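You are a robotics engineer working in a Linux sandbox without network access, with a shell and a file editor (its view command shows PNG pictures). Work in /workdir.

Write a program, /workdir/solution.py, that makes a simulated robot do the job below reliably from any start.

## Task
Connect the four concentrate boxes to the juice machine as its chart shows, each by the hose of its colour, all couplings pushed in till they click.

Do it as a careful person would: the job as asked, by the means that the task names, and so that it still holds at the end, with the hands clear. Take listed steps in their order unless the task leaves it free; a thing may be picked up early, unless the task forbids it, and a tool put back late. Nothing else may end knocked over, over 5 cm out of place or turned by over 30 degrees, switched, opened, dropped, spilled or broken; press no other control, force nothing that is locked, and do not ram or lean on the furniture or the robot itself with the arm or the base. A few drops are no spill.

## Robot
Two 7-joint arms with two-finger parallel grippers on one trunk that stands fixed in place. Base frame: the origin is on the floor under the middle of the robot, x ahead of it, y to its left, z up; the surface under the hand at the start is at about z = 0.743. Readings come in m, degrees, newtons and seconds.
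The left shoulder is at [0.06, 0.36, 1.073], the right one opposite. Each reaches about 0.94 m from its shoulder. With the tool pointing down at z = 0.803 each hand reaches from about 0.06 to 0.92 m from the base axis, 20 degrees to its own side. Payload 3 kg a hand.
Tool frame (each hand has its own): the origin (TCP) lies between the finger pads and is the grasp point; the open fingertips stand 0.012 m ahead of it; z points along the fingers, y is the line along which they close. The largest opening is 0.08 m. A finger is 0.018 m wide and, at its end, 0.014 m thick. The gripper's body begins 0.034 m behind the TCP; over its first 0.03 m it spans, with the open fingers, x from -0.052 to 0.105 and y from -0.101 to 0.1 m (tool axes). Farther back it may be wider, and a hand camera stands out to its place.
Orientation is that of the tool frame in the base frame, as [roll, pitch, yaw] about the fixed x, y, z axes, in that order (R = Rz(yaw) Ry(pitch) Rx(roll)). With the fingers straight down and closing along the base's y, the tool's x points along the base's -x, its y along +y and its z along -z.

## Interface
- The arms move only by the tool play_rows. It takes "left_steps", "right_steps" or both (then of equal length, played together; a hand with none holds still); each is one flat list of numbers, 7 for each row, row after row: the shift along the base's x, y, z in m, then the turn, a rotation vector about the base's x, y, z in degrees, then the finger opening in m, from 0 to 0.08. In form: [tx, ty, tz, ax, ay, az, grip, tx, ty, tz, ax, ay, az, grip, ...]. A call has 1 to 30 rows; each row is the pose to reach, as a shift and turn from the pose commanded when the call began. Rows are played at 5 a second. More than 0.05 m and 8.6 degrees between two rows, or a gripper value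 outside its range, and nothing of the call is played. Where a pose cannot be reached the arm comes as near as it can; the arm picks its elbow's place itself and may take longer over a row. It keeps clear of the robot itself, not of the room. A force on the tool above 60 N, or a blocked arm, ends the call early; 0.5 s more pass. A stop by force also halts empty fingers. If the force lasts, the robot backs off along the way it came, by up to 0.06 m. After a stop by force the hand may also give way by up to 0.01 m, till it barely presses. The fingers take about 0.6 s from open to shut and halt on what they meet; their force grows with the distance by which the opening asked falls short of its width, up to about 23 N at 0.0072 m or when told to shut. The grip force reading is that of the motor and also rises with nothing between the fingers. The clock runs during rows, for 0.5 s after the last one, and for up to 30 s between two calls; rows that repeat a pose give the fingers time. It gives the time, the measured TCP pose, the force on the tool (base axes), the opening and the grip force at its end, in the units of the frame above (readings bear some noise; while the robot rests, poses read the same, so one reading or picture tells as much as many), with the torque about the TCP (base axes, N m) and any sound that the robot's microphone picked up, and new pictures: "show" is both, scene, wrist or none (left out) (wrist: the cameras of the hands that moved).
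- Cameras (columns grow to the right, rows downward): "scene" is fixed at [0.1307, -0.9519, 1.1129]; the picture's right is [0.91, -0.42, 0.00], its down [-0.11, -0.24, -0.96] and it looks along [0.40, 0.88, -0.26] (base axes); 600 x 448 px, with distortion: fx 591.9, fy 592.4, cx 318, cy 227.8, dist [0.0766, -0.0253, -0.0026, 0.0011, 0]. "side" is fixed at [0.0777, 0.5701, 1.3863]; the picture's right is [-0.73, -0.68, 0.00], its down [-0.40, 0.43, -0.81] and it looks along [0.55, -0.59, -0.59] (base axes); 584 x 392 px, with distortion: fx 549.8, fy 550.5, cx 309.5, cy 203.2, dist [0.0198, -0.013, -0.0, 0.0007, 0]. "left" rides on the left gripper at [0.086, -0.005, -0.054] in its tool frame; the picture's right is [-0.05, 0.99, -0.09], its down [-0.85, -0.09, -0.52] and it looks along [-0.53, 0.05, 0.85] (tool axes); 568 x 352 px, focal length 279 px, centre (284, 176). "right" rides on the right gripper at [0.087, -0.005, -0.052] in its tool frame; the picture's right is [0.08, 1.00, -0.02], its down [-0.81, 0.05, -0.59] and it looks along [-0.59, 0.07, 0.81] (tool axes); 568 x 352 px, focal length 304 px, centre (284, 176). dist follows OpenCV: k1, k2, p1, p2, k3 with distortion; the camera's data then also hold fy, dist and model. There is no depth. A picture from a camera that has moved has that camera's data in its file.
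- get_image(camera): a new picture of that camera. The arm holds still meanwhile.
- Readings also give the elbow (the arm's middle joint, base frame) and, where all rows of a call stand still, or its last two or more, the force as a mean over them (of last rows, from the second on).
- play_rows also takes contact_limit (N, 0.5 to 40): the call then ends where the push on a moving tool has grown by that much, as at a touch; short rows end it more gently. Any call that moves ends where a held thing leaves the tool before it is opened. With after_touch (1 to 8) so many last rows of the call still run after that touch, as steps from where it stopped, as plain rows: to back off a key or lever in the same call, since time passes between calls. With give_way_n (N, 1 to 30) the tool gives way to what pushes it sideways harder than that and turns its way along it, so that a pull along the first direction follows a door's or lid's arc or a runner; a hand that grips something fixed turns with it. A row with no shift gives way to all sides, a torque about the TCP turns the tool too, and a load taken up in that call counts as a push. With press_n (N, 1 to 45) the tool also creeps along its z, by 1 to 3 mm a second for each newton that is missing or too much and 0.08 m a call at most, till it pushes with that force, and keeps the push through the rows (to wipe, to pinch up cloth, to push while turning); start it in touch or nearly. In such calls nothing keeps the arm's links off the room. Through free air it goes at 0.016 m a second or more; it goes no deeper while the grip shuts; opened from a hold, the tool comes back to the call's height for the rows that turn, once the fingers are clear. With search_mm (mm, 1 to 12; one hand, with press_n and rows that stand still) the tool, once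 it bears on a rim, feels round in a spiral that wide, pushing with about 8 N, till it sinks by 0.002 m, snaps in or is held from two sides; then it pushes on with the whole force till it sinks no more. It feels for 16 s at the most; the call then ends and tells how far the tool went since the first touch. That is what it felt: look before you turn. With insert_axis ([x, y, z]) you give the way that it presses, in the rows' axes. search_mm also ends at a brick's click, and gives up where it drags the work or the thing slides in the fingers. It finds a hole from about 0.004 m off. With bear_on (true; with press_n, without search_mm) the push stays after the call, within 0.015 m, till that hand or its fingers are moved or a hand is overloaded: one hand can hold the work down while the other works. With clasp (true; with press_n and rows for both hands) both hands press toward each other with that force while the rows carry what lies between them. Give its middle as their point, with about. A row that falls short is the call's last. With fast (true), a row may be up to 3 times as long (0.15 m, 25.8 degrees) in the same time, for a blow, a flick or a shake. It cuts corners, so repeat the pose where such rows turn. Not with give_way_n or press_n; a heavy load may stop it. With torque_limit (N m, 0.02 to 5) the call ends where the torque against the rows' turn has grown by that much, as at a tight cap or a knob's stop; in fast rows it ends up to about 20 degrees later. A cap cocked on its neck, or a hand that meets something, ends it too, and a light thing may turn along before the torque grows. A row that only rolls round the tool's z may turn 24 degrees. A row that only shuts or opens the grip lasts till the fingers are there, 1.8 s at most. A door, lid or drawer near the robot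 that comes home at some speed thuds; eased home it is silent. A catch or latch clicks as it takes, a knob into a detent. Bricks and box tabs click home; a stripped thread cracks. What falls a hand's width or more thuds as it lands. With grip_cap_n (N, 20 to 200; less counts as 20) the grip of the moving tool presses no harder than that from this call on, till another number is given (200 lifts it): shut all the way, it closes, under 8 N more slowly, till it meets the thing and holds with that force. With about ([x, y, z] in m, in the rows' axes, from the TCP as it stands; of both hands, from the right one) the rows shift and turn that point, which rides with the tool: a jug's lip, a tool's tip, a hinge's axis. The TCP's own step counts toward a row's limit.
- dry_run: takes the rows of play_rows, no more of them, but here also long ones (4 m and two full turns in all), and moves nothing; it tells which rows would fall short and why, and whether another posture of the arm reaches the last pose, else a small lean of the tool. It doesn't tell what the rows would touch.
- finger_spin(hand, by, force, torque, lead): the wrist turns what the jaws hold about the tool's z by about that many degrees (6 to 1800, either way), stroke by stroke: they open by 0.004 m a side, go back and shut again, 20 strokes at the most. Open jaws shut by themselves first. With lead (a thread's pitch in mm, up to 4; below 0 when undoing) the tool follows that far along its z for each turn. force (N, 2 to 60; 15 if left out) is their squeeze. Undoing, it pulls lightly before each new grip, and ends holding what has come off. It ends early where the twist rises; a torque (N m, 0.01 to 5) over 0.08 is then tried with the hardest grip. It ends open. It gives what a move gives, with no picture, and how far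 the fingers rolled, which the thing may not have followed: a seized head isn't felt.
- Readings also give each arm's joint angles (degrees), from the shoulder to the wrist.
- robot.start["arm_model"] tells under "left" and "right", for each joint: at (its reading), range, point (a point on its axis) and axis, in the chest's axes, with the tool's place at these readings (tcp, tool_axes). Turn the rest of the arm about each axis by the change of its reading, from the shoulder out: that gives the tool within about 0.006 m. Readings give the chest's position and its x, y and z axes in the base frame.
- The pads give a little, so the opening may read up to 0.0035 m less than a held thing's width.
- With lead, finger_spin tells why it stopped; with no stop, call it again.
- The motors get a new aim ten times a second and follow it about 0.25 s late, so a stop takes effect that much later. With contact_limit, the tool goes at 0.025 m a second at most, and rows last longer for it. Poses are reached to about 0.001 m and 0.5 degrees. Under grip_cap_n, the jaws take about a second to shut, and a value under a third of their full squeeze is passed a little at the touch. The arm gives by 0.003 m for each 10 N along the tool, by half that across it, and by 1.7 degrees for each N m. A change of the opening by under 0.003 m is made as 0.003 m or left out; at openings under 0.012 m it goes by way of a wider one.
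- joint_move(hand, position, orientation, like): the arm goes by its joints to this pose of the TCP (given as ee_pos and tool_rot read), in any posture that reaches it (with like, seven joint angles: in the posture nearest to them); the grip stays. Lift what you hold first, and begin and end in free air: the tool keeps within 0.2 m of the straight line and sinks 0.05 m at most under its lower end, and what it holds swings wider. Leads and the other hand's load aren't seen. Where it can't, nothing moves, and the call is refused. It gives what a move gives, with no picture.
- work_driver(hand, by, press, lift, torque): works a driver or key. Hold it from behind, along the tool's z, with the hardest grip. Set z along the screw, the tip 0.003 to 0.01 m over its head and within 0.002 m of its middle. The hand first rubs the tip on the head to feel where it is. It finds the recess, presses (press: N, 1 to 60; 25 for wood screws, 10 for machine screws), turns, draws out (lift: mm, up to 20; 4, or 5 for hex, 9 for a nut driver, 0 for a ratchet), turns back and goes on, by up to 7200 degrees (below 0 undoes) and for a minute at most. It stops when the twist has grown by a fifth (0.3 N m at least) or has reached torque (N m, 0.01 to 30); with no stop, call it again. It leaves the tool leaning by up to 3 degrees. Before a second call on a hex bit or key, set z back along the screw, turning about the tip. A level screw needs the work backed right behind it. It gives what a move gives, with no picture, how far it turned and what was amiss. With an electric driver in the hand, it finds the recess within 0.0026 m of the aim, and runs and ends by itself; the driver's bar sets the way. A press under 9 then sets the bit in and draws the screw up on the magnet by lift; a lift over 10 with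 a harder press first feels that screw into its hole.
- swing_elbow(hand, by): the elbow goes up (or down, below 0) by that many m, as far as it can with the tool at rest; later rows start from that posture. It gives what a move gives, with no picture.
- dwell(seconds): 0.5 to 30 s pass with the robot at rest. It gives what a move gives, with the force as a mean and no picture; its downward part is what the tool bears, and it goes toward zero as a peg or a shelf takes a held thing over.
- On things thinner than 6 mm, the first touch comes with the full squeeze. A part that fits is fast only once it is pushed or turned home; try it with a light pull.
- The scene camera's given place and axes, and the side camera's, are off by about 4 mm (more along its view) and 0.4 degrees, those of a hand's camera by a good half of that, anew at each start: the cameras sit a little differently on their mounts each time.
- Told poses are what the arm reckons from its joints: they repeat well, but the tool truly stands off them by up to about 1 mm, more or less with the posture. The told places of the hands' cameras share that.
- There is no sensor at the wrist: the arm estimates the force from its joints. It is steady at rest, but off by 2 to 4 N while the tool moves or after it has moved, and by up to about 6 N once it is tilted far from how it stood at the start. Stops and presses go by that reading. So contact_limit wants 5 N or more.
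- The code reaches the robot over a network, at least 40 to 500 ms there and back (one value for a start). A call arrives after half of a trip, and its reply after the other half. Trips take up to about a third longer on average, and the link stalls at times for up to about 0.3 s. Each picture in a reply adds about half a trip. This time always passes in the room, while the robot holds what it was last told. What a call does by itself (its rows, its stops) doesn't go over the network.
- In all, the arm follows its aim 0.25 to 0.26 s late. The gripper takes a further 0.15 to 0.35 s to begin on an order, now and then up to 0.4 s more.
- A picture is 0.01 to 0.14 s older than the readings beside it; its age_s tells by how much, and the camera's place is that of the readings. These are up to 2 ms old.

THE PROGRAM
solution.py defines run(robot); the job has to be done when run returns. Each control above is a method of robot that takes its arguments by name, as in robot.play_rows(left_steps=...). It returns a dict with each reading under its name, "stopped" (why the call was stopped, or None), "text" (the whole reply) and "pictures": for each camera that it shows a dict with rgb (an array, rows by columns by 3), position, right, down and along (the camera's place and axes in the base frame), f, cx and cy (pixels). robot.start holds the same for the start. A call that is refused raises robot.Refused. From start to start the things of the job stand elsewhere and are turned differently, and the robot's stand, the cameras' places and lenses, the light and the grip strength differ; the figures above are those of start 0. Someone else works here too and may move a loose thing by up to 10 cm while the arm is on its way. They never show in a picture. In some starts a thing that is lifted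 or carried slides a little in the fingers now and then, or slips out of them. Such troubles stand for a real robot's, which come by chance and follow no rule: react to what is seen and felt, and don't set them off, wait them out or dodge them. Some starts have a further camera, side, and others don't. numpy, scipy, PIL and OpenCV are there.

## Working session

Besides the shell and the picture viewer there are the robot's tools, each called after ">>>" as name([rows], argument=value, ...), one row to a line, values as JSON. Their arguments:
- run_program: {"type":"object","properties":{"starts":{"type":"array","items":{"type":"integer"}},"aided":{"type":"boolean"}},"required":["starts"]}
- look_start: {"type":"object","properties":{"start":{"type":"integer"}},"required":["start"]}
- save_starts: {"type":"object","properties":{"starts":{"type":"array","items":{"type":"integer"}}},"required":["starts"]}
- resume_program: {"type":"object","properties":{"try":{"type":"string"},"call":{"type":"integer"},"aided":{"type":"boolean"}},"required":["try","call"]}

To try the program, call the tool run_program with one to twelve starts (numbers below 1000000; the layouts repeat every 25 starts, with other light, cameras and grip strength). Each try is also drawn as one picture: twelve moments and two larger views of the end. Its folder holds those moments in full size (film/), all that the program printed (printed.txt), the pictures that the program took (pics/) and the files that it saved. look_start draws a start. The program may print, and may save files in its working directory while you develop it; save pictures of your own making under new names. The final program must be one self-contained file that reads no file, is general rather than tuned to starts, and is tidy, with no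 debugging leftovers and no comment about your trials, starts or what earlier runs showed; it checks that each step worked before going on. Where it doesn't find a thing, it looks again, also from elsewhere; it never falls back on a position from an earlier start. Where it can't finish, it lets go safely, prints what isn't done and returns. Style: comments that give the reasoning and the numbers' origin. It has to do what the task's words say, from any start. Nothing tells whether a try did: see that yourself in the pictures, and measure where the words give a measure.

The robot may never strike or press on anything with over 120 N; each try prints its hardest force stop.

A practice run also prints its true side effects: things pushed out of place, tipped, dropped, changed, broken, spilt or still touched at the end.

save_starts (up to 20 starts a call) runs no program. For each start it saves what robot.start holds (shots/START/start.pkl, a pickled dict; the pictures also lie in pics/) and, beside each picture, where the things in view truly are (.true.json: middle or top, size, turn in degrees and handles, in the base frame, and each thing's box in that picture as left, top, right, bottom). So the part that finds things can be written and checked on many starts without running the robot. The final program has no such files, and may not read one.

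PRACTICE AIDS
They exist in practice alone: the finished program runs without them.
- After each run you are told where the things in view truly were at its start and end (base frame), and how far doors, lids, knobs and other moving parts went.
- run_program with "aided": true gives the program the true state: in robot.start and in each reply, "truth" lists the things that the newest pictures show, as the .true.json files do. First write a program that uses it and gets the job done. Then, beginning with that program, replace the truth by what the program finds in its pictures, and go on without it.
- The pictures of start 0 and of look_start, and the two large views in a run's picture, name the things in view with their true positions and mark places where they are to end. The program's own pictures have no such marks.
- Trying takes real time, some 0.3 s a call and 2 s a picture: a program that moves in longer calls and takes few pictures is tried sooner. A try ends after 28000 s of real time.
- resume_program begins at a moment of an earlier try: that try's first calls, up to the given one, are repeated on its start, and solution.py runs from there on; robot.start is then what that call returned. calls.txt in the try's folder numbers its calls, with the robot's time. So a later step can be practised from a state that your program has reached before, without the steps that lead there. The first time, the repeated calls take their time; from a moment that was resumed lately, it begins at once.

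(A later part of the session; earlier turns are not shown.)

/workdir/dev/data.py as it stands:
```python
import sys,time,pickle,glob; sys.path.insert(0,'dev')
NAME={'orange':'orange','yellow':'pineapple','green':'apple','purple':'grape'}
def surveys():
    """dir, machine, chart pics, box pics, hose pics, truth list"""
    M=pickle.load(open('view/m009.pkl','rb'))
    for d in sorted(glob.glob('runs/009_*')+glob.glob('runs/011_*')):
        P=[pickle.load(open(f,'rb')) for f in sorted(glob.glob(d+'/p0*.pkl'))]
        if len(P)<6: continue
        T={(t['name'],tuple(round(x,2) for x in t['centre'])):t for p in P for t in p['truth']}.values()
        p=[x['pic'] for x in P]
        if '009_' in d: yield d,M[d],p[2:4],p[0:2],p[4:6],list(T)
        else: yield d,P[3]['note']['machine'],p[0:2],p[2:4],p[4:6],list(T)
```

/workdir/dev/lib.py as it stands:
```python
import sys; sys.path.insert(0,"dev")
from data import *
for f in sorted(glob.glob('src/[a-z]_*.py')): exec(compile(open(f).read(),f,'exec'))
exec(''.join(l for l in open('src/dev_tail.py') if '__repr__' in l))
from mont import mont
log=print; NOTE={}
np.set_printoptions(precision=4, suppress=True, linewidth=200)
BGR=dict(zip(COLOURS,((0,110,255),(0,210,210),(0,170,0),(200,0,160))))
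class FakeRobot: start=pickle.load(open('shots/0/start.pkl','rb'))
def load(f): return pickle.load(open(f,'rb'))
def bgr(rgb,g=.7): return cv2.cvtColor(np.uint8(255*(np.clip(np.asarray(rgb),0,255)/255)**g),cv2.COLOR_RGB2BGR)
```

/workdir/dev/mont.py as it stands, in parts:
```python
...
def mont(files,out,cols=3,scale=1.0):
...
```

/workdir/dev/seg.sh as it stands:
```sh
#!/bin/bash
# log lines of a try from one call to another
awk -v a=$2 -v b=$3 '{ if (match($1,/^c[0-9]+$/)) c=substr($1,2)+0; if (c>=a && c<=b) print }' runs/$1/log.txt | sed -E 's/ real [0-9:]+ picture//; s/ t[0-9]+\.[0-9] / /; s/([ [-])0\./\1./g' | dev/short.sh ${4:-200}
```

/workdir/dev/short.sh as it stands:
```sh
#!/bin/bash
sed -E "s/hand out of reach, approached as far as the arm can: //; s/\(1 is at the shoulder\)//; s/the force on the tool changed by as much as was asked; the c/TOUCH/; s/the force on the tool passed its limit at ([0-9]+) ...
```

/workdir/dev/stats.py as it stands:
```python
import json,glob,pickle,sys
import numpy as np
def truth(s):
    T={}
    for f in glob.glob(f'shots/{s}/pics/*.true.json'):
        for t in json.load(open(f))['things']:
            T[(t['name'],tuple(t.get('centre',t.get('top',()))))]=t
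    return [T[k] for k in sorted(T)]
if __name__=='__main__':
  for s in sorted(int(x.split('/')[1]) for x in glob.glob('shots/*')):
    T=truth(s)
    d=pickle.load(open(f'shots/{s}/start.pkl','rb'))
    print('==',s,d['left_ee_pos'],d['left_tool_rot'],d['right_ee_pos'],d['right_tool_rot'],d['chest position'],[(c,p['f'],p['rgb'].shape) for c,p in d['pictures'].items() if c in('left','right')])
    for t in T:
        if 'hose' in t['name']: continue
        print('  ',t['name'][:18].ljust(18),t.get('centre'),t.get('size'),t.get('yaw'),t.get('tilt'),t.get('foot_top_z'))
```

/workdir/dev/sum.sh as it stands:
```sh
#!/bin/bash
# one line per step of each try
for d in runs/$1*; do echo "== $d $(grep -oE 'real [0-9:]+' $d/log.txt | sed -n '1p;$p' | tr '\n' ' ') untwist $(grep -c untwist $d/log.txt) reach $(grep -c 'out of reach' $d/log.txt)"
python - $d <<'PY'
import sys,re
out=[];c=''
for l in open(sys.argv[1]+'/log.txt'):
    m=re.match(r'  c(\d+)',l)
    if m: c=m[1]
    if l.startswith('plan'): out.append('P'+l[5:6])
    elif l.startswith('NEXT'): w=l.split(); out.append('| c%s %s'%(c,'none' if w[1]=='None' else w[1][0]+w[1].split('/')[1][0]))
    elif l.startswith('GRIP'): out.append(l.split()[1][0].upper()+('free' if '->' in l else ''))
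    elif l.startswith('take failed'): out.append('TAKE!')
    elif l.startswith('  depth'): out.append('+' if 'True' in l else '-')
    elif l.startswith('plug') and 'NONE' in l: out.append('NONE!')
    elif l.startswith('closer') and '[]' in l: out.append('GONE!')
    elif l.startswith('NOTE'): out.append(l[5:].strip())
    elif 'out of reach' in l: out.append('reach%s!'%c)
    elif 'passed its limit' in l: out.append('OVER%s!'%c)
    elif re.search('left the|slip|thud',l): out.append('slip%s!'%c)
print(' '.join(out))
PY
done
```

```bash
cd /workdir && grep -n "lookout\|find_hole" -B6 -A12 src_013/g_job.py | head -90; cat dev/exp.py; sed -n 1,200p runs/018_start206/log.txt | cut -c1-190 | head -70
```

```text
60-    arms, hole = bench.arms, bench.hole(end)
61-
62-    def tool(x, y=0.0, z=0.0):  # x is the nipple's depth in the hole
63-        return Pose(hole.world(PLUG_GRIP + [x - NIPPLE_LENGTH - HEX_LENGTH / 2, y, z]), hole.heading, PLUG_TILT)
64-
65-    # From here the camera sees the hole below the fingers and past the trailing hose.
66:    lookout = tool(-0.1, -0.06 * bench.side(end), 0.065)
67:    if not arms.move(hand, arms.pose(hand).at_height(0.09), lookout, step=0.025):
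68-        return False
69-    NOTE['hole'] = (hole.origin, hole.heading)  #dev
70:    hole = find_hole(bench.view(hand), hole)
71-    NOTE.pop('hole')  #dev
72-    if hole is None or not arms.move(hand, tool(-0.04, 0, 0.03), tool(-0.015), step=0.02):
73-        return False
74-    clicks, axis = arms.clicks, list(direction(hole.heading) @ arms.frame.axes)
75-    NOTE['near'] = (hole.origin, hole.heading); arms.picture(hand); NOTE.pop('near')  #dev
76-    arms.move(hand, tool(0.012), step=0.003, contact_limit=7)
77-    arms.move(hand, hold=11, press_n=28, search_mm=6, insert_axis=axis)
78-    if arms.clicks == clicks:
79-        arms.move(hand, hold=10, press_n=34, insert_axis=axis)
80-    log('plug', end, 'CLICK' if arms.clicks > clicks else 'NONE', hole.local(arms.pose(hand).at) - hole.local(tool(0).at))  #dev
81-    if arms.clicks > clicks:
82-        arms.move(hand, arms.pose(hand).shifted(-0.002 * direction(hole.heading)))
def run(robot):
    b = resumed(robot, [0.724,-0.005,0.7443], 0.5); a = b.arms; h='right'; s=-1
    J=lambda: ' '.join('%d'%v for v in a.last[h+'_joint angles'])
    def up(p,z): return Pose(p.at-p.tilt/1000*direction(p.heading),p.heading).at_height(z)
    ov=camera_pose([-.36,.27*s,.5],0,-7)
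    a.move('left',Pose(a.frame.local([0.4,0.55,1.2]),0))
    for x,y,hd,hy in ((-.3,-.4,-90,-.41),(-.28,-.2,-70,.029),(-.15,-.42,-60,-.26),(-.25,.0,80,-.087),(-.2,-.5,-100,-.26),(-.16,-.25,-110,-.087),(-.3,-.33,-20,-.35)):
        a.move(h,ov); j0=J(); a.untwist(h,ov); o=[j0,J()]
        g=Pose(np.array([x,y,.04]),hd,30); hole=Frame(np.array([-.085,hy,.05])); q=plug_pose(hole,0)
        def m(tag,*p,**k): ok=a.move(h,*p,**k); o.append(tag+('' if ok else '!')+' '+J())
        m('over',up(g,.25)); m('low',up(g,.09),step=.015); m('grip',g,step=.01); m('lift',up(g,.09),step=.01); m('carry',up(q,.09).shifted(-.03*direction(0)),step=.015); m('plug',q,step=.01); m('still',hold=15)
        m('out',up(q,.11),step=.015); m('up',up(q,.25))
        log('X',(x,y,hd,hy),' | '.join(o))
  c1 t14.3 l [-0.3199  0.5576  0.4552] -0 -0 0 F [0.0, 0.7, 0.9] g 0.0801 J -17 -9 81 -19    
  c2 t15.0 r [-0.2807 -0.2645  0.4374] -0 -7 -0 F [0.9, -1.4, -0.9] g 0.0801 J 4 3 85 9    
  c3 t18.0 r [-0.3001 -0.3699  0.2497] -90 -0 0 F [0.5, -2.2, -1.0] g 0.0801 J 13 8 48 80    
  c4 t20.7 r [-0.3004 -0.3707  0.0897] -90 -0 0 F [-0.2, -1.4, -0.2] g 0.0801 J 15 -1 16 87    
  c5 t23.0 r [-0.299  -0.3996  0.0404] -90 30 0 F [-0.1, -1.2, 0.6] g 0.0801 J -58 -18 11 118    
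  c6 t24.8 r [-0.3002 -0.3697  0.0908] -89 -0 -0 F [-1.0, -2.7, -1.8] g 0.0801 J -50 6 16 81    
  c7 t27.7 r [-0.1946 -0.4097  0.0887] 0 0 0 F [-1.3, -1.5, -0.5] g 0.0801 J -26 17 24 -20    
  c8 t29.7 r [-0.1336 -0.411   0.0577] -1 30 0 F [-1.6, -2.3, -0.6] g 0.0801 J 38 39 -25 -51    
  c9 t33.3 r [-0.1338 -0.4108  0.057 ] -1 30 0 F [-1.4, -3.3, -0.9] g 0.0801 J 38 39 -25 -51    
  c10 t35.0 r [-0.1641 -0.4095  0.1101] 0 0 -0 F [0.6, -2.8, -0.3] g 0.0801 J -32 18 30 -19    
  c11 t36.4 r [-0.1644 -0.4104  0.2497] 0 -0 0 F [-0.7, -1.2, -1.2] g 0.0801 J -37 -1 49 -6    
X (-0.3, -0.4, -90, -0.41) 6 -25 4 126 3 85 9 | 6 -25 4 126 3 85 9 | over -15 -26 13 157 8 48 80 | low -18 1 15 162 -1 16 87 | grip 66 30 -58 157 -18 11 118 | lift 49 2 -50 161 6 16 81 | car
  c12 t38.1 r [-0.2807 -0.2653  0.4376] -1 -7 0 F [-0.3, -0.6, -1.7] g 0.0801 J -20 -7 85 20    
  c13 t40.5 r [-0.2902 -0.1721  0.2492] -70 -1 -0 F [-1.8, -2.4, -0.1] g 0.0801 J -3 0 47 95    
  c14 t43.2 r [-0.2899 -0.1711  0.0906] -70 -0 0 F [-0.1, -1.4, -0.6] g 0.0801 J -2 1 19 94    
  c15 t45.2 r [-0.2798 -0.2005  0.0397] -70 30 0 F [0.0, -2.7, 0.8] g 0.0801 J -51 -11 20 118    
  c16 t46.9 r [-0.2905 -0.1711  0.0905] -70 0 0 F [0.6, -1.7, -0.4] g 0.0801 J -39 17 20 82    
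  c17 t50.6 r [-0.1939  0.0284  0.0896] -0 -0 -0 F [0.2, -2.5, -0.2] g 0.0801 J -16 13 36 29    
  c18 t52.6 r [-0.1343  0.0296  0.0563] -0 30 0 F [-0.5, -3.6, -0.2] g 0.0801 J -33 5 1 45    
  c19 t56.2 r [-0.1342  0.0295  0.0563] -0 30 0 F [-0.9, -3.2, -0.4] g 0.0801 J -33 5 1 45    
  c20 t57.8 r [-0.1641  0.0293  0.1108] 0 -0 -0 F [-0.2, -0.8, 0.2] g 0.0801 J -16 13 40 28    
  c21 t59.1 r [-0.1647  0.0286  0.2495] -0 0 -0 F [-1.6, -0.9, 1.1] g 0.0801 J -18 7 56 32    
X (-0.28, -0.2, -70, 0.029) 36 -27 -20 127 -7 85 20 | 36 -27 -20 127 -7 85 20 | over 29 -16 -3 148 0 47 95 | low 28 7 -2 152 1 19 94 | grip 86 32 -51 148 -11 20 118 | lift 68 9 -39 152 17 20
  c22 t61.5 r [-0.2803 -0.2644  0.436 ] 0 -7 1 F [-1.0, -1.3, -1.7] g 0.0801 J -27 -9 85 23    
  c23 t63.7 r [-0.1653 -0.3952  0.2506] -60 -0 -0 F [0.1, -1.0, 0.5] g 0.0801 J -36 -1 49 55    
  c24 t66.4 r [-0.1647 -0.3936  0.0899] -60 0 -0 F [-1.4, -3.0, 0.5] g 0.0801 J -30 21 28 39    
  c25 t68.2 r [-0.1504 -0.4198  0.0406] -60 30 -0 F [-1.7, -3.2, -0.9] g 0.0801 J -45 15 0 59    
  c26 t69.9 r [-0.1645 -0.3938  0.0897] -60 -0 0 F [0.4, -0.8, -1.0] g 0.0801 J -28 20 27 40    
  c27 t72.5 r [-0.1941 -0.2604  0.0899] -0 0 -0 F [-1.2, -1.9, -0.5] g 0.0801 J -15 9 24 4    
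  c28 t74.5 r [-0.1344 -0.2598  0.0568] -0 30 0 F [-1.4, -1.8, -1.1] g 0.0801 J -5 12 -21 2    
  c29 t78.0 r [-0.1346 -0.2596  0.0565] -0 30 0 F [-1.5, -2.1, -1.1] g 0.0801 J -5 12 -21 2    
  c30 t79.6 r [-0.1638 -0.2602  0.1098] 0 -0 -1 F [-0.7, -1.4, -0.9] g 0.0801 J -17 9 29 3    
  c31 t81.0 r [-0.1641 -0.2604  0.25  ] -0 -0 0 F [-0.2, -2.7, -1.1] g 0.0801 J -19 0 49 10    
X (-0.15, -0.42, -60, -0.26) 46 -29 -27 126 -9 85 23 | 46 -29 -27 126 -9 85 23 | over 31 -2 -36 132 -1 49 55 | low 28 20 -30 135 21 28 39 | grip 50 42 -45 139 15 0 59 | lift 26 20 -28 135 20
  c32 t82.5 r [-0.2812 -0.2649  0.4365] -0 -7 0 F [-0.2, -4.0, 0.4] g 0.0801 J -16 -5 85 18    
  c33 t85.3 r [-0.2547 -0.0293  0.2508] 80 -0 -0 F [-0.1, -1.8, 0.0] g 0.0801 J -10 0 49 -42    
  c34 t88.1 r [-0.2555 -0.0295  0.09  ] 80 -0 -0 F [0.1, -3.5, -1.5] g 0.0801 J -11 8 27 -47    
  c35 t89.9 r [-0.25    0.0006  0.0402] 80 30 -0 F [-0.6, -2.0, -1.3] g 0.0801 J 45 58 -5 -109    
  c36 t91.6 r [-0.255  -0.0307  0.0891] 80 -0 0 F [0.0, -1.5, -2.0] g 0.0801 J -13 10 28 -49    
  c37 t94.4 r [-0.1941 -0.0865  0.0902] 0 0 -0 F [-0.7, -1.9, 1.4] g 0.0801 J -28 22 31 13    
  c38 t96.4 r [-0.1334 -0.087   0.0564] 0 30 0 F [-1.7, -2.0, -1.1] g 0.0801 J -25 25 -9 15    
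  c39 t99.9 r [-0.1336 -0.0872  0.0565] 0 30 0 F [-1.8, -2.2, -1.0] g 0.0801 J -25 25 -9 15    
  c40 t101.5 r [-0.164  -0.0869  0.1107] 0 -0 -0 F [0.3, -1.9, -0.5] g 0.0801 J -31 22 36 12    
  c41 t102.9 r [-0.1643 -0.0878  0.2499] 0 -0 -0 F [0.2, -1.3, -1.7] g 0.0801 J -37 7 52 22    
X (-0.25, 0.0, 80, -0.087) 32 -26 -16 127 -5 85 18 | 32 -26 -16 127 -5 85 18 | over 49 1 -10 129 0 49 -42 | low 50 19 -11 133 8 27 -47 | grip -2 39 45 131 58 -5 -109 | lift 52 20 -13 132 10 
  c42 t104.8 r [-0.2813 -0.2637  0.4366] 0 -7 -0 F [-0.8, -0.7, -0.8] g 0.0801 J -34 -15 87 27    
  c43 t108.0 r [-0.1951 -0.4716  0.2505] -100 -0 0 F [0.3, -1.4, 0.5] g 0.0801 J -48 -6 48 90    
  c44 t110.7 r [-0.1942 -0.4698  0.0896] -100 0 0 F [-1.8, -2.1, -0.3] g 0.0801 J -38 27 27 65    
  c45 t112.5 r [-0.1999 -0.4998  0.0403] -100 30 0 F [-1.0, -0.8, -1.5] g 0.0801 J -52 14 20 89    
  c46 t114.3 r [-0.1947 -0.47    0.0895] -100 0 -0 F [-0.1, -1.6, -1.5] g 0.0801 J -37 26 27 66    
  c47 t117.8 r [-0.195  -0.2606  0.0901] 0 0 -0 F [-0.1, -2.6, 0.8] g 0.0801 J -15 9 24 3    
  c48 t119.8 r [-0.1331 -0.2593  0.0569] -0 29 0 F [-1.3, -1.8, -0.7] g 0.0801 J -5 12 -20 2    
  c49 t123.4 r [-0.1334 -0.2595  0.0566] -0 29 0 F [-1.1, -2.3, -1.0] g 0.0801 J -5 12 -20 2    
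  c50 t124.9 r [-0.1637 -0.2599  0.1101] 0 -0 -0 F [0.0, -2.8, -1.1] g 0.0801 J -18 9 29 3    
  c51 t126.4 r [-0.1643 -0.261   0.2502] -0 0 -0 F [-0.4, -4.4, -1.4] g 0.0801 J -20 0 49 10    
X (-0.2, -0.5, -100, -0.26) 56 -32 -34 126 -15 87 27 | 56 -32 -34 126 -15 87 27 | over 34 -6 -48 135 -6 48 90 | low 27 20 -38 138 27 27 65 | grip 49 44 -52 137 14 20 89 | lift 27 20 -37 138 
  c52 t128.0 r [-0.2814 -0.2644  0.4357] 0 -7 0 F [0.5, -1.6, -1.6] g 0.0801 J -17 -5 84 18    
  c53 t133.2 r [-0.1496 -0.2214  0.2507] -110 -0 0 F [-1.0, -3.1, -0.5] g 0.0801 J 87 53 70 87    
  c54 t135.9 r [-0.1393 -0.2259  0.1393] -110 -2 11 F [1.8, -3.5, 1.6] g 0.0801 J 103 71 47 80   the force on the tool passed its limit at 77 N (the readings 
  c55 t137.5 r [-0.1375 -0.2318  0.1359] -112 7 15 F [-1.5, -2.2, -1.6] g 0.0801 J 103 66 46 86   the force on the tool passed its limit at 71 N (the readings 
  c56 t139.0 r [-0.1342 -0.2289  0.1366] -110 1 14 F [0.4, -3.0, 1.2] g 0.0801 J 104 70 44 81   the force on the tool passed its limit at 76 N (the readings 
  c57 t142.7 r [-0.1962 -0.0852  0.0908] 0 0 -2 F [0.8, -4.4, -0.2] g 0.0801 J 119 53 46 -5    
  c58 t144.9 r [-0.1345 -0.0873  0.0559] -0 30 0 F [-2.3, -3.3, -0.1] g 0.0801 J 136 91 8 -34    
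  c59 t148.4 r [-0.1343 -0.0877  0.0562] -0 30 0 F [-2.6, -3.3, -0.2] g 0.0801 J 136 91 8 -34    
  c60 t150.1 r [-0.1639 -0.0877  0.1092] -0 0 -0 F [-1.2, -3.5, 0.1] g 0.0801 J 119 52 49 -6    
  c61 t151.5 r [-0.1636 -0.0866  0.2507] -0 0 -0 F [-0.9, -1.7, 1.1] g 0.0801 J 100 38 61 1    
X (-0.16, -0.25, -110, -0.087) 33 -27 -17 127 -5 84 18 | 33 -27 -17 127 -5 84 18 | over -84 -49 87 123 53 70 87 | low! -87 -53 103 130 71 47 80 | grip! -86 -60 103 129 66 46 86 | lift! -87 -
  c62 t153.4 r [-0.282  -0.264   0.4365] 0 -7 0 F [0.6, -0.2, 0.3] g 0.0801 J 44 25 92 -13    
  untwist right [44.9 25.9]
  c63 t156.0 r [-0.2806 -0.2649  0.4367] 0 -7 -0 F [-1.0, -1.2, 0.3] g 0.0801 J -3 0 85 12    
```

```bash
cd /workdir && dev/sum.sh 016; python - <<'E'
import pickle,numpy as np
np.set_printoptions(precision=3,suppress=True)
s=pickle.load(open('shots/0/start.pkl','rb'))
for h in ('left','right'):
    m=s['arm_model'][h]
    for k,v in m.items(): print(h,k,np.array(v).tolist())
E
```

```text
== runs/016_start202 real 09:42:33 real 10:07:46  untwist 9 reach 3
Po Py Pg Pp Po | c57 ob Rfree | c71 ob L - - + | c95 om R + | c114 pb R + | c132 pm Rfree | c146 pm R + | c166 yb R - - - - - + | c198 ym Lfree | c212 ym R + reach227! reach228! reach228! | c232 gb R - + | c252 gm Rfree | c266 gm Rfree | c280 gm Lfree | c294 gm Lfree | c308 gm Lfree | c322 gm Rfree | c336 gm Lfree | c350 gm Rfree | c364 gm Lfree | c378 gm Lfree | c392 gm Lfree | c407 gm R +
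== runs/016_start206 real 09:42:34 real 10:13:17  untwist 8 reach 4
Po Py Pg Py P
 Pp P
 | c57 pb R + reach72! | c76 pm Rfree | c90 pm Rfree | c104 pm L + | c122 ob Rfree | c136 ob Lfree | c150 ob Rfree TAKE! | c161 om Rfree TAKE! | c172 om Lfree | c187 om R - + | c207 ym R + | c227 yb Rfree | c242 yb R + reach257! reach258! reach258! | c262 gm Rfree | c277 gb Rfree | c291 gb L + | c309 gm Lfree | c323 gm Rfree | c337 ob L NONE! P
 | c355 ob L NONE! P
 | c373 ob L NONE! P
 | c391 gm L + | c410 ob L NONE! P
 | c428 ob L OVER435! NONE! P

== runs/016_start216 real 09:42:34 real 10:14:40  untwist 9 reach 0
Po Py Po Py Pg Pp Pg | c73 pm Lfree | c87 pm L - + | c106 pb Rfree TAKE! | c117 pb Rfree | c131 pb Rfree slip143! slip143! | c145 ob L - - - - - - NONE! slip173! Po | c191 gm R - + | c211 gb Rfree | c225 gb L + | c243 yb Rfree | c257 yb R - - - - - - - - - - - + | c308 ym R + | c327 om Lfree | c341 om Lfree | c356 om L - - - + | c383 pb R + | c402 none | c405 none | c408 none | c411 none | c414 none | c417 none | c420 none | c423 none
== runs/016_start224 real 09:42:32 real 10:06:46  untwist 6 reach 0
Po Py Po Pp Pg Py | c60 pm R - + | c80 pb Rfree | c94 pb R - + | c113 ob Rfree | c128 ob L - + | c147 om Lfree | c161 om R - - - + | c186 ym L - - - - - + | c219 yb R - - NONE! Py | c252 gb R - - - - - + | c284 gm L - - - - - + | c317 yb GONE! | c322 yb GONE! | c327 none | c330 none | c333 yb Rfree TAKE! | c344 none | c347 yb GONE! | c352 none | c355 none | c358 none | c361 none | c364 yb Rfree | c378 yb Rfree TAKE!
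left at [13.22, 13.56, 5.64, 105.71, -1.52, 60.8, 19.45]
left range [[-164.0, 164.0], [-99.0, 99.0], [-164.0, 164.0], [6.0, 174.0], [-164.0, 164.0], [-33.0, 179.0], [-209.0, 119.0]]
left point [[0.06, 0.36, 0.0], [0.06, 0.36, 0.0], [0.1321, 0.3431, 0.3072], [0.208, 0.3169, 0.2879], [0.5627, 0.1939, 0.1727], [0.5627, 0.1939, 0.1727], [0.6457, 0.1646, 0.0657]]
left axis [[0.0, 0.0, -1.0], [0.2288, 0.9735, 0.0], [-0.2282, 0.0536, -0.9721], [0.3207, 0.9469, -0.0231], [-0.8232, 0.2907, 0.4877], [0.333, 0.9429, 0.0001], [-0.0002, 0.0, 1.0]]
left slides [False, False, False, False, False, False, False]
left tcp [0.6457, 0.1646, -0.0343]
left tool_axes [[-1.0, 0.0001, -0.0002], [0.0001, 1.0, 0.0], [0.0002, 0.0, -1.0]]
right at [-3.93, -12.76, -0.45, 127.39, -0.12, 65.38, -4.35]
right range [[-164.0, 164.0], [-99.0, 99.0], [-164.0, 164.0], [6.0, 174.0], [-164.0, 164.0], [-33.0, 179.0], [-209.0, 119.0]]
right point [[0.06, -0.36, 0.0], [0.06, -0.36, 0.0], [-0.0096, -0.3552, 0.3082], [0.0706, -0.3614, 0.3264], [0.4529, -0.3904, 0.2413], [0.4529, -0.3904, 0.2413], [0.5407, -0.3971, 0.1343]]
right axis [[0.0, 0.0, 1.0], [0.0685, 0.9977, 0.0], [-0.2203, 0.0151, 0.9753], [0.0762, 0.9971, 0.0017], [0.9064, -0.0685, -0.4168], [0.0753, 0.9972, -0.0002], [-0.0002, -0.0002, -1.0]]
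right slides [False, False, False, False, False, False, False]
right tcp [0.5406, -0.3971, 0.0343]
right tool_axes [[-1.0, -0.0005, 0.0002], [-0.0005, 1.0, -0.0002], [-0.0002, -0.0002, -1.0]]
```

```bash
cd /workdir && awk '/c250 /,/c410 /' runs/016_start202/log.txt | grep -E "^(couplings|GRIP|closer|take)|picture p" | sed -E 's/ real [0-9:]+ picture//' | cut -c1-150 | tr '\n' ';' | sed 's/GRIP[^;]*;/&\n/g' ; cat dev/plan_view.py dev/mont.py dev/t7.py
```

```text
  c251 p048_left;  c252 p049_right;couplings green ['0.83 -0.246 -0.184 -90', '0.62 -0.018 0.264 0', '0.55 -0.250 -0.144 90'];  c254 p050_right;closer green/machine ['0.89 -0.246 -0.184 -96'];GRIP right (-0.246 -0.184 0.0132 h84 t5) -> (-0.246 -0.184 0.0132 h104 t5);
  c265 p051_left;  c266 p052_right;couplings green ['0.83 -0.248 -0.180 -90', '0.63 -0.018 0.264 0'];  c268 p053_right;closer green/machine ['0.90 -0.247 -0.180 -96'];GRIP right (-0.243 -0.140 0.0132 h84 t5) -> (-0.243 -0.140 0.0132 h103 t5);
  c279 p054_left;  c280 p055_right;couplings green ['0.87 -0.240 -0.178 -90', '0.62 -0.016 0.264 0'];  c282 p056_left;closer green/machine ['0.87 -0.238 -0.182 -87'];GRIP left (-0.242 -0.102 0.0132 h-93 t5) -> (-0.262 -0.102 0.0132 h-78 t5);
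  c293 p057_left;  c294 p058_right;couplings green ['0.90 -0.254 -0.174 -90', '0.63 -0.018 0.264 0'];  c296 p059_left;closer green/machine ['0.87 -0.255 -0.178 -90'];GRIP left (-0.253 -0.078 0.0132 h-94 t5) -> (-0.273 -0.078 0.0132 h-80 t5);
  c307 p060_left;  c308 p061_right;couplings green ['0.84 -0.292 -0.168 -105', '0.62 -0.018 0.264 0'];  c310 p062_left;closer green/machine ['0.89 -0.291 -0.167 -102'];GRIP left (-0.291 -0.167 0.0154 h-101 t30) -> (-0.251 -0.167 0.0154 h-70 t30);
  c321 p063_left;  c322 p064_right;couplings green ['0.90 -0.254 -0.166 -90', '0.63 -0.016 0.266 0'];  c324 p065_right;closer green/machine ['0.89 -0.251 -0.165 -87'];GRIP right (-0.251 -0.165 0.0132 h93 t5) -> (-0.251 -0.165 0.0132 h112 t5);
  c335 p066_left;  c336 p067_right;couplings green ['0.91 -0.254 -0.166 -90', '0.63 -0.016 0.266 0'];  c338 p068_left;closer green/machine ['0.87 -0.255 -0.170 -90'];GRIP left (-0.254 -0.050 0.0132 h-90 t5) -> (-0.274 -0.050 0.0132 h-75 t5);
  c349 p069_left;  c350 p070_right;couplings green ['0.83 -0.256 -0.160 -90', '0.62 -0.016 0.266 0'];  c352 p071_left;closer green/machine ['0.88 -0.256 -0.166 -87'];GRIP right (-0.258 -0.126 0.0132 h93 t5) -> (-0.258 -0.126 0.0132 h112 t5);
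  c363 p072_left;  c364 p073_right;couplings green ['0.79 -0.252 -0.160 -75', '0.62 -0.016 0.266 0'];  c366 p074_right;closer green/machine ['0.90 -0.251 -0.160 -81'];GRIP left (-0.264 -0.021 0.0132 h-85 t5) -> (-0.264 -0.041 0.0132 h-83 t5);
  c377 p075_left;  c378 p076_right;couplings green ['0.92 -0.254 -0.170 -90', '0.62 -0.018 0.264 0'];  c380 p077_left;closer green/machine ['0.87 -0.255 -0.177 -90'];GRIP left (-0.254 0.003 0.0132 h-86 t5) -> (-0.274 0.023 0.0132 h-75 t5);
  c391 p078_left;  c392 p079_right;couplings green ['0.87 -0.282 -0.150 -90', '0.63 -0.016 0.266 0'];  c394 p080_left;closer green/machine ['0.86 -0.281 -0.152 -93'];GRIP left (-0.279 -0.112 0.0132 h-91 t5) -> (-0.259 -0.112 0.0132 h-65 t5);
  c406 p081_left;  c407 p082_right;couplings green ['0.93 -0.250 -0.148 -75', '0.62 -0.016 0.266 0'];  c409 p083_right;closer green/machine ['0.89 -0.249 -0.148 -78'];GRIP right (-0.253 -0.130 0.0155 h-78 t30);
import sys; sys.path.insert(0,'dev')
from stats import truth
import numpy as np, cv2, glob
from mont import mont
col={'apple':(0,200,0),'green':(0,200,0),'grape':(200,0,160),'purple':(200,0,160),'orange':(0,130,255),'pineapple':(0,220,220),'yellow':(0,220,220)}
ims=[]
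for s in sorted(int(x.split('/')[1]) for x in glob.glob('shots/*')):
    im=np.full((200,380,3),255,np.uint8); k=260
    P=lambda p:(int(190-p[1]*k),int(200-(p[0]-0.25)*k))
    for t in truth(s):
        c=col.get(t['name'].split()[0])
        if c is None: print(s,t); continue
        if 'box' in t['name']:
            a=np.radians(t['yaw']);u=np.array([np.cos(a),np.sin(a)]);v=np.array([-u[1],u[0]]);C=np.array(t['centre'][:2])
            cv2.fillPoly(im,[np.array([P(C+i*u*t['size'][0]/2+j*v*t['size'][1]/2) for i,j in((1,1),(1,-1),(-1,-1),(-1,1))])],c)
            cv2.line(im,P(C-v*.08),P(C-v*.14),(0,0,0),2)
            if t['size']!=[0.105,0.16,0.19]: print(s,t['size'])
        elif 'coupling' in t['name']: cv2.circle(im,P(t['centre']),4,c,-1)
        else:
            cs=t['corners']; 
            for q in cs: cv2.line(im,P(q),P(t['centre']),c,1)
    cv2.putText(im,str(s),(3,15),0,0.5,(0,0,0)); cv2.rectangle(im,(0,0),(379,199),(0,0,0))
    ims.append(im)
mont(ims,'view/a.png',5)
import sys,cv2,numpy as np
def mont(files,out,cols=3,scale=1.0):
    ims=[cv2.imread(f) if isinstance(f,str) else f for f in files]
    h=max(i.shape[0] for i in ims);w=max(i.shape[1] for i in ims)
    rows=(len(ims)+cols-1)//cols
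    M=np.zeros((rows*h,cols*w,3),np.uint8)
    for k,i in enumerate(ims):
        M[(k//cols)*h:(k//cols)*h+i.shape[0],(k%cols)*w:(k%cols)*w+i.shape[1]]=i
        if isinstance(files[k],str): cv2.putText(M,'/'.join(files[k].split('/')[-3:]),((k%cols)*w+3,(k//cols)*h+12),0,0.4,(0,255,255),1)
    if scale!=1: M=cv2.resize(M,None,fx=scale,fy=scale,interpolation=cv2.INTER_CUBIC if scale>1 else cv2.INTER_AREA)
    cv2.imwrite(out,M)
if __name__=='__main__':
    mont(sys.argv[4:],sys.argv[1],int(sys.argv[2]),float(sys.argv[3]))
from lib import *
import lib
B=pickle.load(open('view/boxes.pkl','rb')); lib.log=lambda *a:0
for d,m,ch,bx,ho,T in list(surveys())[12:]:
    k=d[-3:]; a=Arms(FakeRobot); a.frame=m=Frame(*m); b=Bench(a); b.boxes={c:Frame(*x) for c,x in B[k][1].items()}; b.ports=dict(zip(COLOURS,(1,2,3,0)))
    b.overview=lambda *x:[View(p,m,colour_cast(View(p,m))) for p in ho]
    t0=time.time(); b.locate_couplings(0); t1=time.time()
    b.boxes={c:Frame(np.array([.082,x.origin[1],0])) for c,x in b.boxes.items()}
    print(k,'%.1f'%(t1-t0))
    for e in b.loose:
        if not plug_grip(b,e): t0=time.time(); print('   ',e,b.loose[e].origin[:2],wrap(b.loose[e].heading),freeing_grip(b,e,[]),'%.1f'%(time.time()-t0))
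```

```bash
cd /workdir && cat > dev/pv.py <<'E'
# python dev/pv.py RUNDIR cols scale n1 n2 ... : montage of the program's pictures, turned upright
from lib import *
ims=[]
for n in sys.argv[4:]:
    d=sys.argv[1]
    if ':' in n: d,n=n.split(':'); d=sys.argv[1].split('_')[0]+'_start'+d
    f=glob.glob('runs/%s/p%03d_*.pkl'%(d,int(n)))[0]; im=np.ascontiguousarray(bgr(load(f)['pic']['rgb'],.85)[::-1,::-1])
    cv2.putText(im,f[5:-4],(3,14),0,.5,(0,255,255),1); ims.append(im)
mont(ims,'view/a.png',int(sys.argv[2]),float(sys.argv[3]))
E
python dev/pv.py 016_start202 2 1 48 49 50 80
```

```text
(no output)
```

View /workdir/view/a.png

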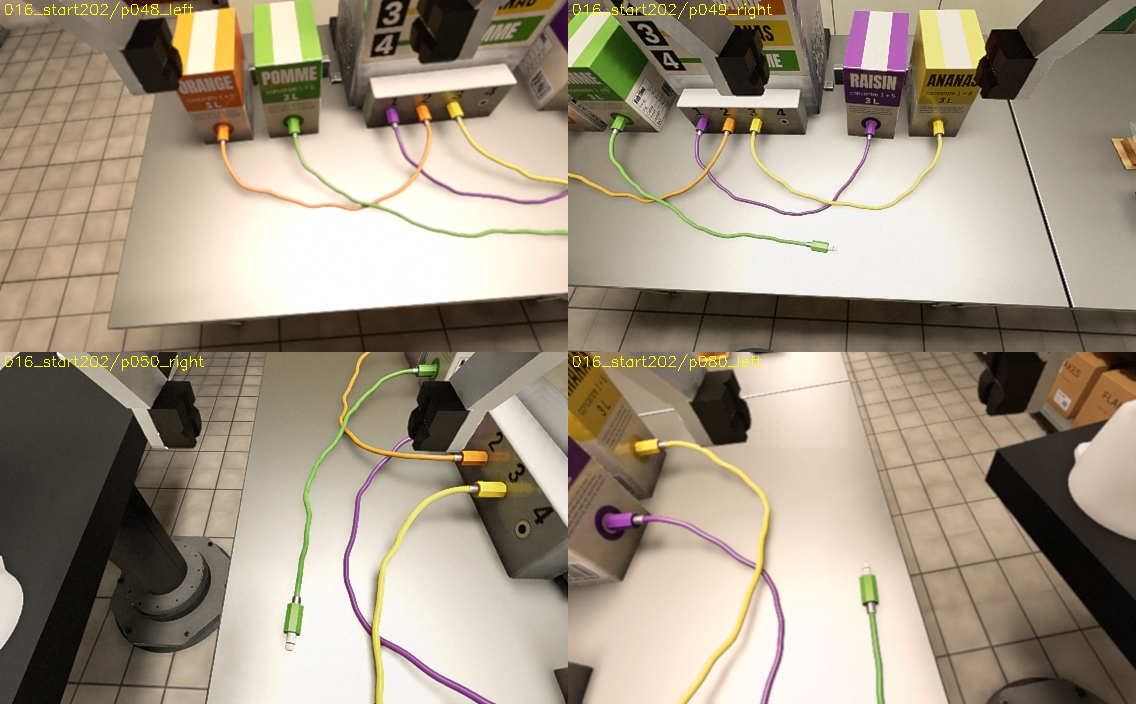

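```bash
cd /workdir && cat dev/t4.py; grep -E "^(boxes|plan|machine)" runs/016_start206/log.txt | head -12; dev/seg.sh 016_start206 9 18 170
```

```text
from lib import *
B=pickle.load(open('view/boxes.pkl','rb')); ims=[]
for k,(m,bs) in B.items():
    a=Arms(FakeRobot); a.frame=Frame(*m); boxes={c:Frame(*b) for c,b in bs.items()}; ports=dict(zip(COLOURS,(1,2,3,0)))
    im=np.full((170,600,3),255,np.uint8); px=lambda p:(int(300-p[1]*480),int(100-p[0]*480))
    def draw(b,c,t=1): cv2.polylines(im,[np.array([px(b.world([i*.08,j*.0525,0])) for i,j in((1,1),(1,-1),(-1,-1),(-1,1))])],True,c,t)
    cv2.line(im,px((.162,.46)),px((.162,-.46)),(0,0,0)); cv2.rectangle(im,px((.049,.154)),px((.3,-.154)),(0,0,0))
    for c in boxes: draw(boxes[c],BGR[c],2)
    line=k; t0=time.time()
    for mv in(('orange','green'),('yellow','purple')):
        P=plan_pushes(a,boxes,mv,ports,[]); line+=' ||'
        for n,p in enumerate(P):
            boxes[p.colour]=p.result; draw(p.result,BGR[p.colour]); cv2.polylines(im,[np.array([px(q.at) for q in p.path])],False,(255,0,0)); cv2.putText(im,str(n+1),px(p.path[0].at),0,.4,(0,0,0))
            line+=' %s%sz%d>%d'%(p.colour[0],' *'[p.opening>.02],100*p.path[0].at[2],p.result.heading)
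        if not all(is_backed(boxes[c].origin,boxes[c].heading) for c in mv): line+=' FAIL'
    print(line,'%.1fs'%(time.time()-t0)); cv2.putText(im,k,(280,20),0,.5,(0,0,0)); ims.append(im)
mont(ims,'view/b.png',3,1)
machine Frame(origin=array([ 0.724, -0.005,  0.743]), heading=np.float64(0.5))
boxes 0.90 h87 0.042 0.475 60 | 0.93 h129 0.032 0.272 25 | 0.94 h334 0.014 -0.244 -10 | 0.91 h105 0.049 -0.457 -32
plan orange z8 n18 > 0.067 0.403 51 ; orange z17 n35 > 0.084 0.488 0 ; green z8 n21 > 0.081 0.309 2 ; orange z8 n10 > 0.078 0.458 7 ; orange z8 n10 > 0.083 0.418 1
plan yellow z8 n18 > 0.076 -0.401 -10 ; yellow z8 n7 > 0.082 -0.413 -2 ; purple z8 n20 > 0.084 -0.268 -1
boxes 0.91 h86 0.085 0.438 50 | 0.92 h129 0.034 0.268 22 | 0.94 h334 0.013 -0.244 -10 | 0.91 h101 0.063 -0.400 -11
plan green z8 n19 > 0.082 0.297 2
plan yellow z8 n9 > 0.081 -0.412 -2 ; purple z8 n20 > 0.083 -0.268 -1
boxes 0.91 h85 0.086 0.437 50 | 0.92 h130 0.088 0.289 2 | 0.94 h334 0.013 -0.244 -10 | 0.90 h103 0.072 -0.407 -1
plan 
plan purple z8 n20 > 0.083 -0.268 -1
boxes 0.92 h86 0.086 0.437 50 | 0.91 h129 0.087 0.289 2 | 0.94 h334 0.072 -0.263 -1 | 0.89 h103 0.072 -0.407 0
plan 
 c9 p006_right
boxes .90 h87 .042 .475 60 | .93 h129 .032 .272 25 | .94 h334 .014 -.244 -10 | .91 h105 .049 -.457 -32
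plan orange z8 n18 > .067 .403 51 ; orange z17 n35 > .084 .488 0 ; green z8 n21 > .081 .309 2 ; orange z8 n10 > .078 .458 7 ; orange z8 n10 > .083 .418 1
plan yellow z8 n18 > .076 -.401 -10 ; yellow z8 n7 > .082 -.413 -2 ; purple z8 n20 > .084 -.268 -1
 c10 l [-.0003 .5699 .2493] -30 42 0 F [-2.2,.5,1.7] g .0031 J -57 84 56 -103 
 c10 r [-.3287 -.542 .4568] -0 0 0 F [.3,-2.2,-.8] g .0801 J -19 -10 81 -19 
 c11 l [.0005 .5713 .0805] -30 42 0 F [-2.3,-.6,1.7] g .0031 J -46 103 55 -118 {cl11} 
 c12 l [.0462 .5091 .0803] -38 42 -0 F [-1.0,.5,1.1] g .0031 J -42 98 56 -115 {cl25} TOUCH 
 c13 l [.0471 .5077 .08 ] -40 42 0 F [-20.3,15.8,1.8] g .0031 J -42 98 56 -115 MISS .016 {cl26} 
 c14 l [.0417 .504 .0799] -40 42 0 F [-1.6,-.1,1.6] g .0031 J -41 98 56 -117 MISS .016 
 c15 l [-.1195 .5043 .25 ] -40 42 0 F [-.1,-1.1,1.4] g .0031 J -67 70 44 -113 
 c16 r [ .0296 -.5447 .2514] 58 42 -0 F [.1,-3.5,-.8] g .005 J -45 74 78 -114 
 c16 l [-.3191 .558 .4568] -0 -0 -0 F [.1,1.6,.3] g .0031 J -19 -10 82 -18 
 c17 r [ .0314 -.5443 .0805] 58 42 0 F [-1.4,-4.1,-1.9] g .005 J -38 83 72 -124 {cl11} 
 c18 r [ .0951 -.4734 .0803] 80 42 0 F [-.8,-7.0,3.1] g .005 J -33 74 85 -120 {cl23} 
```

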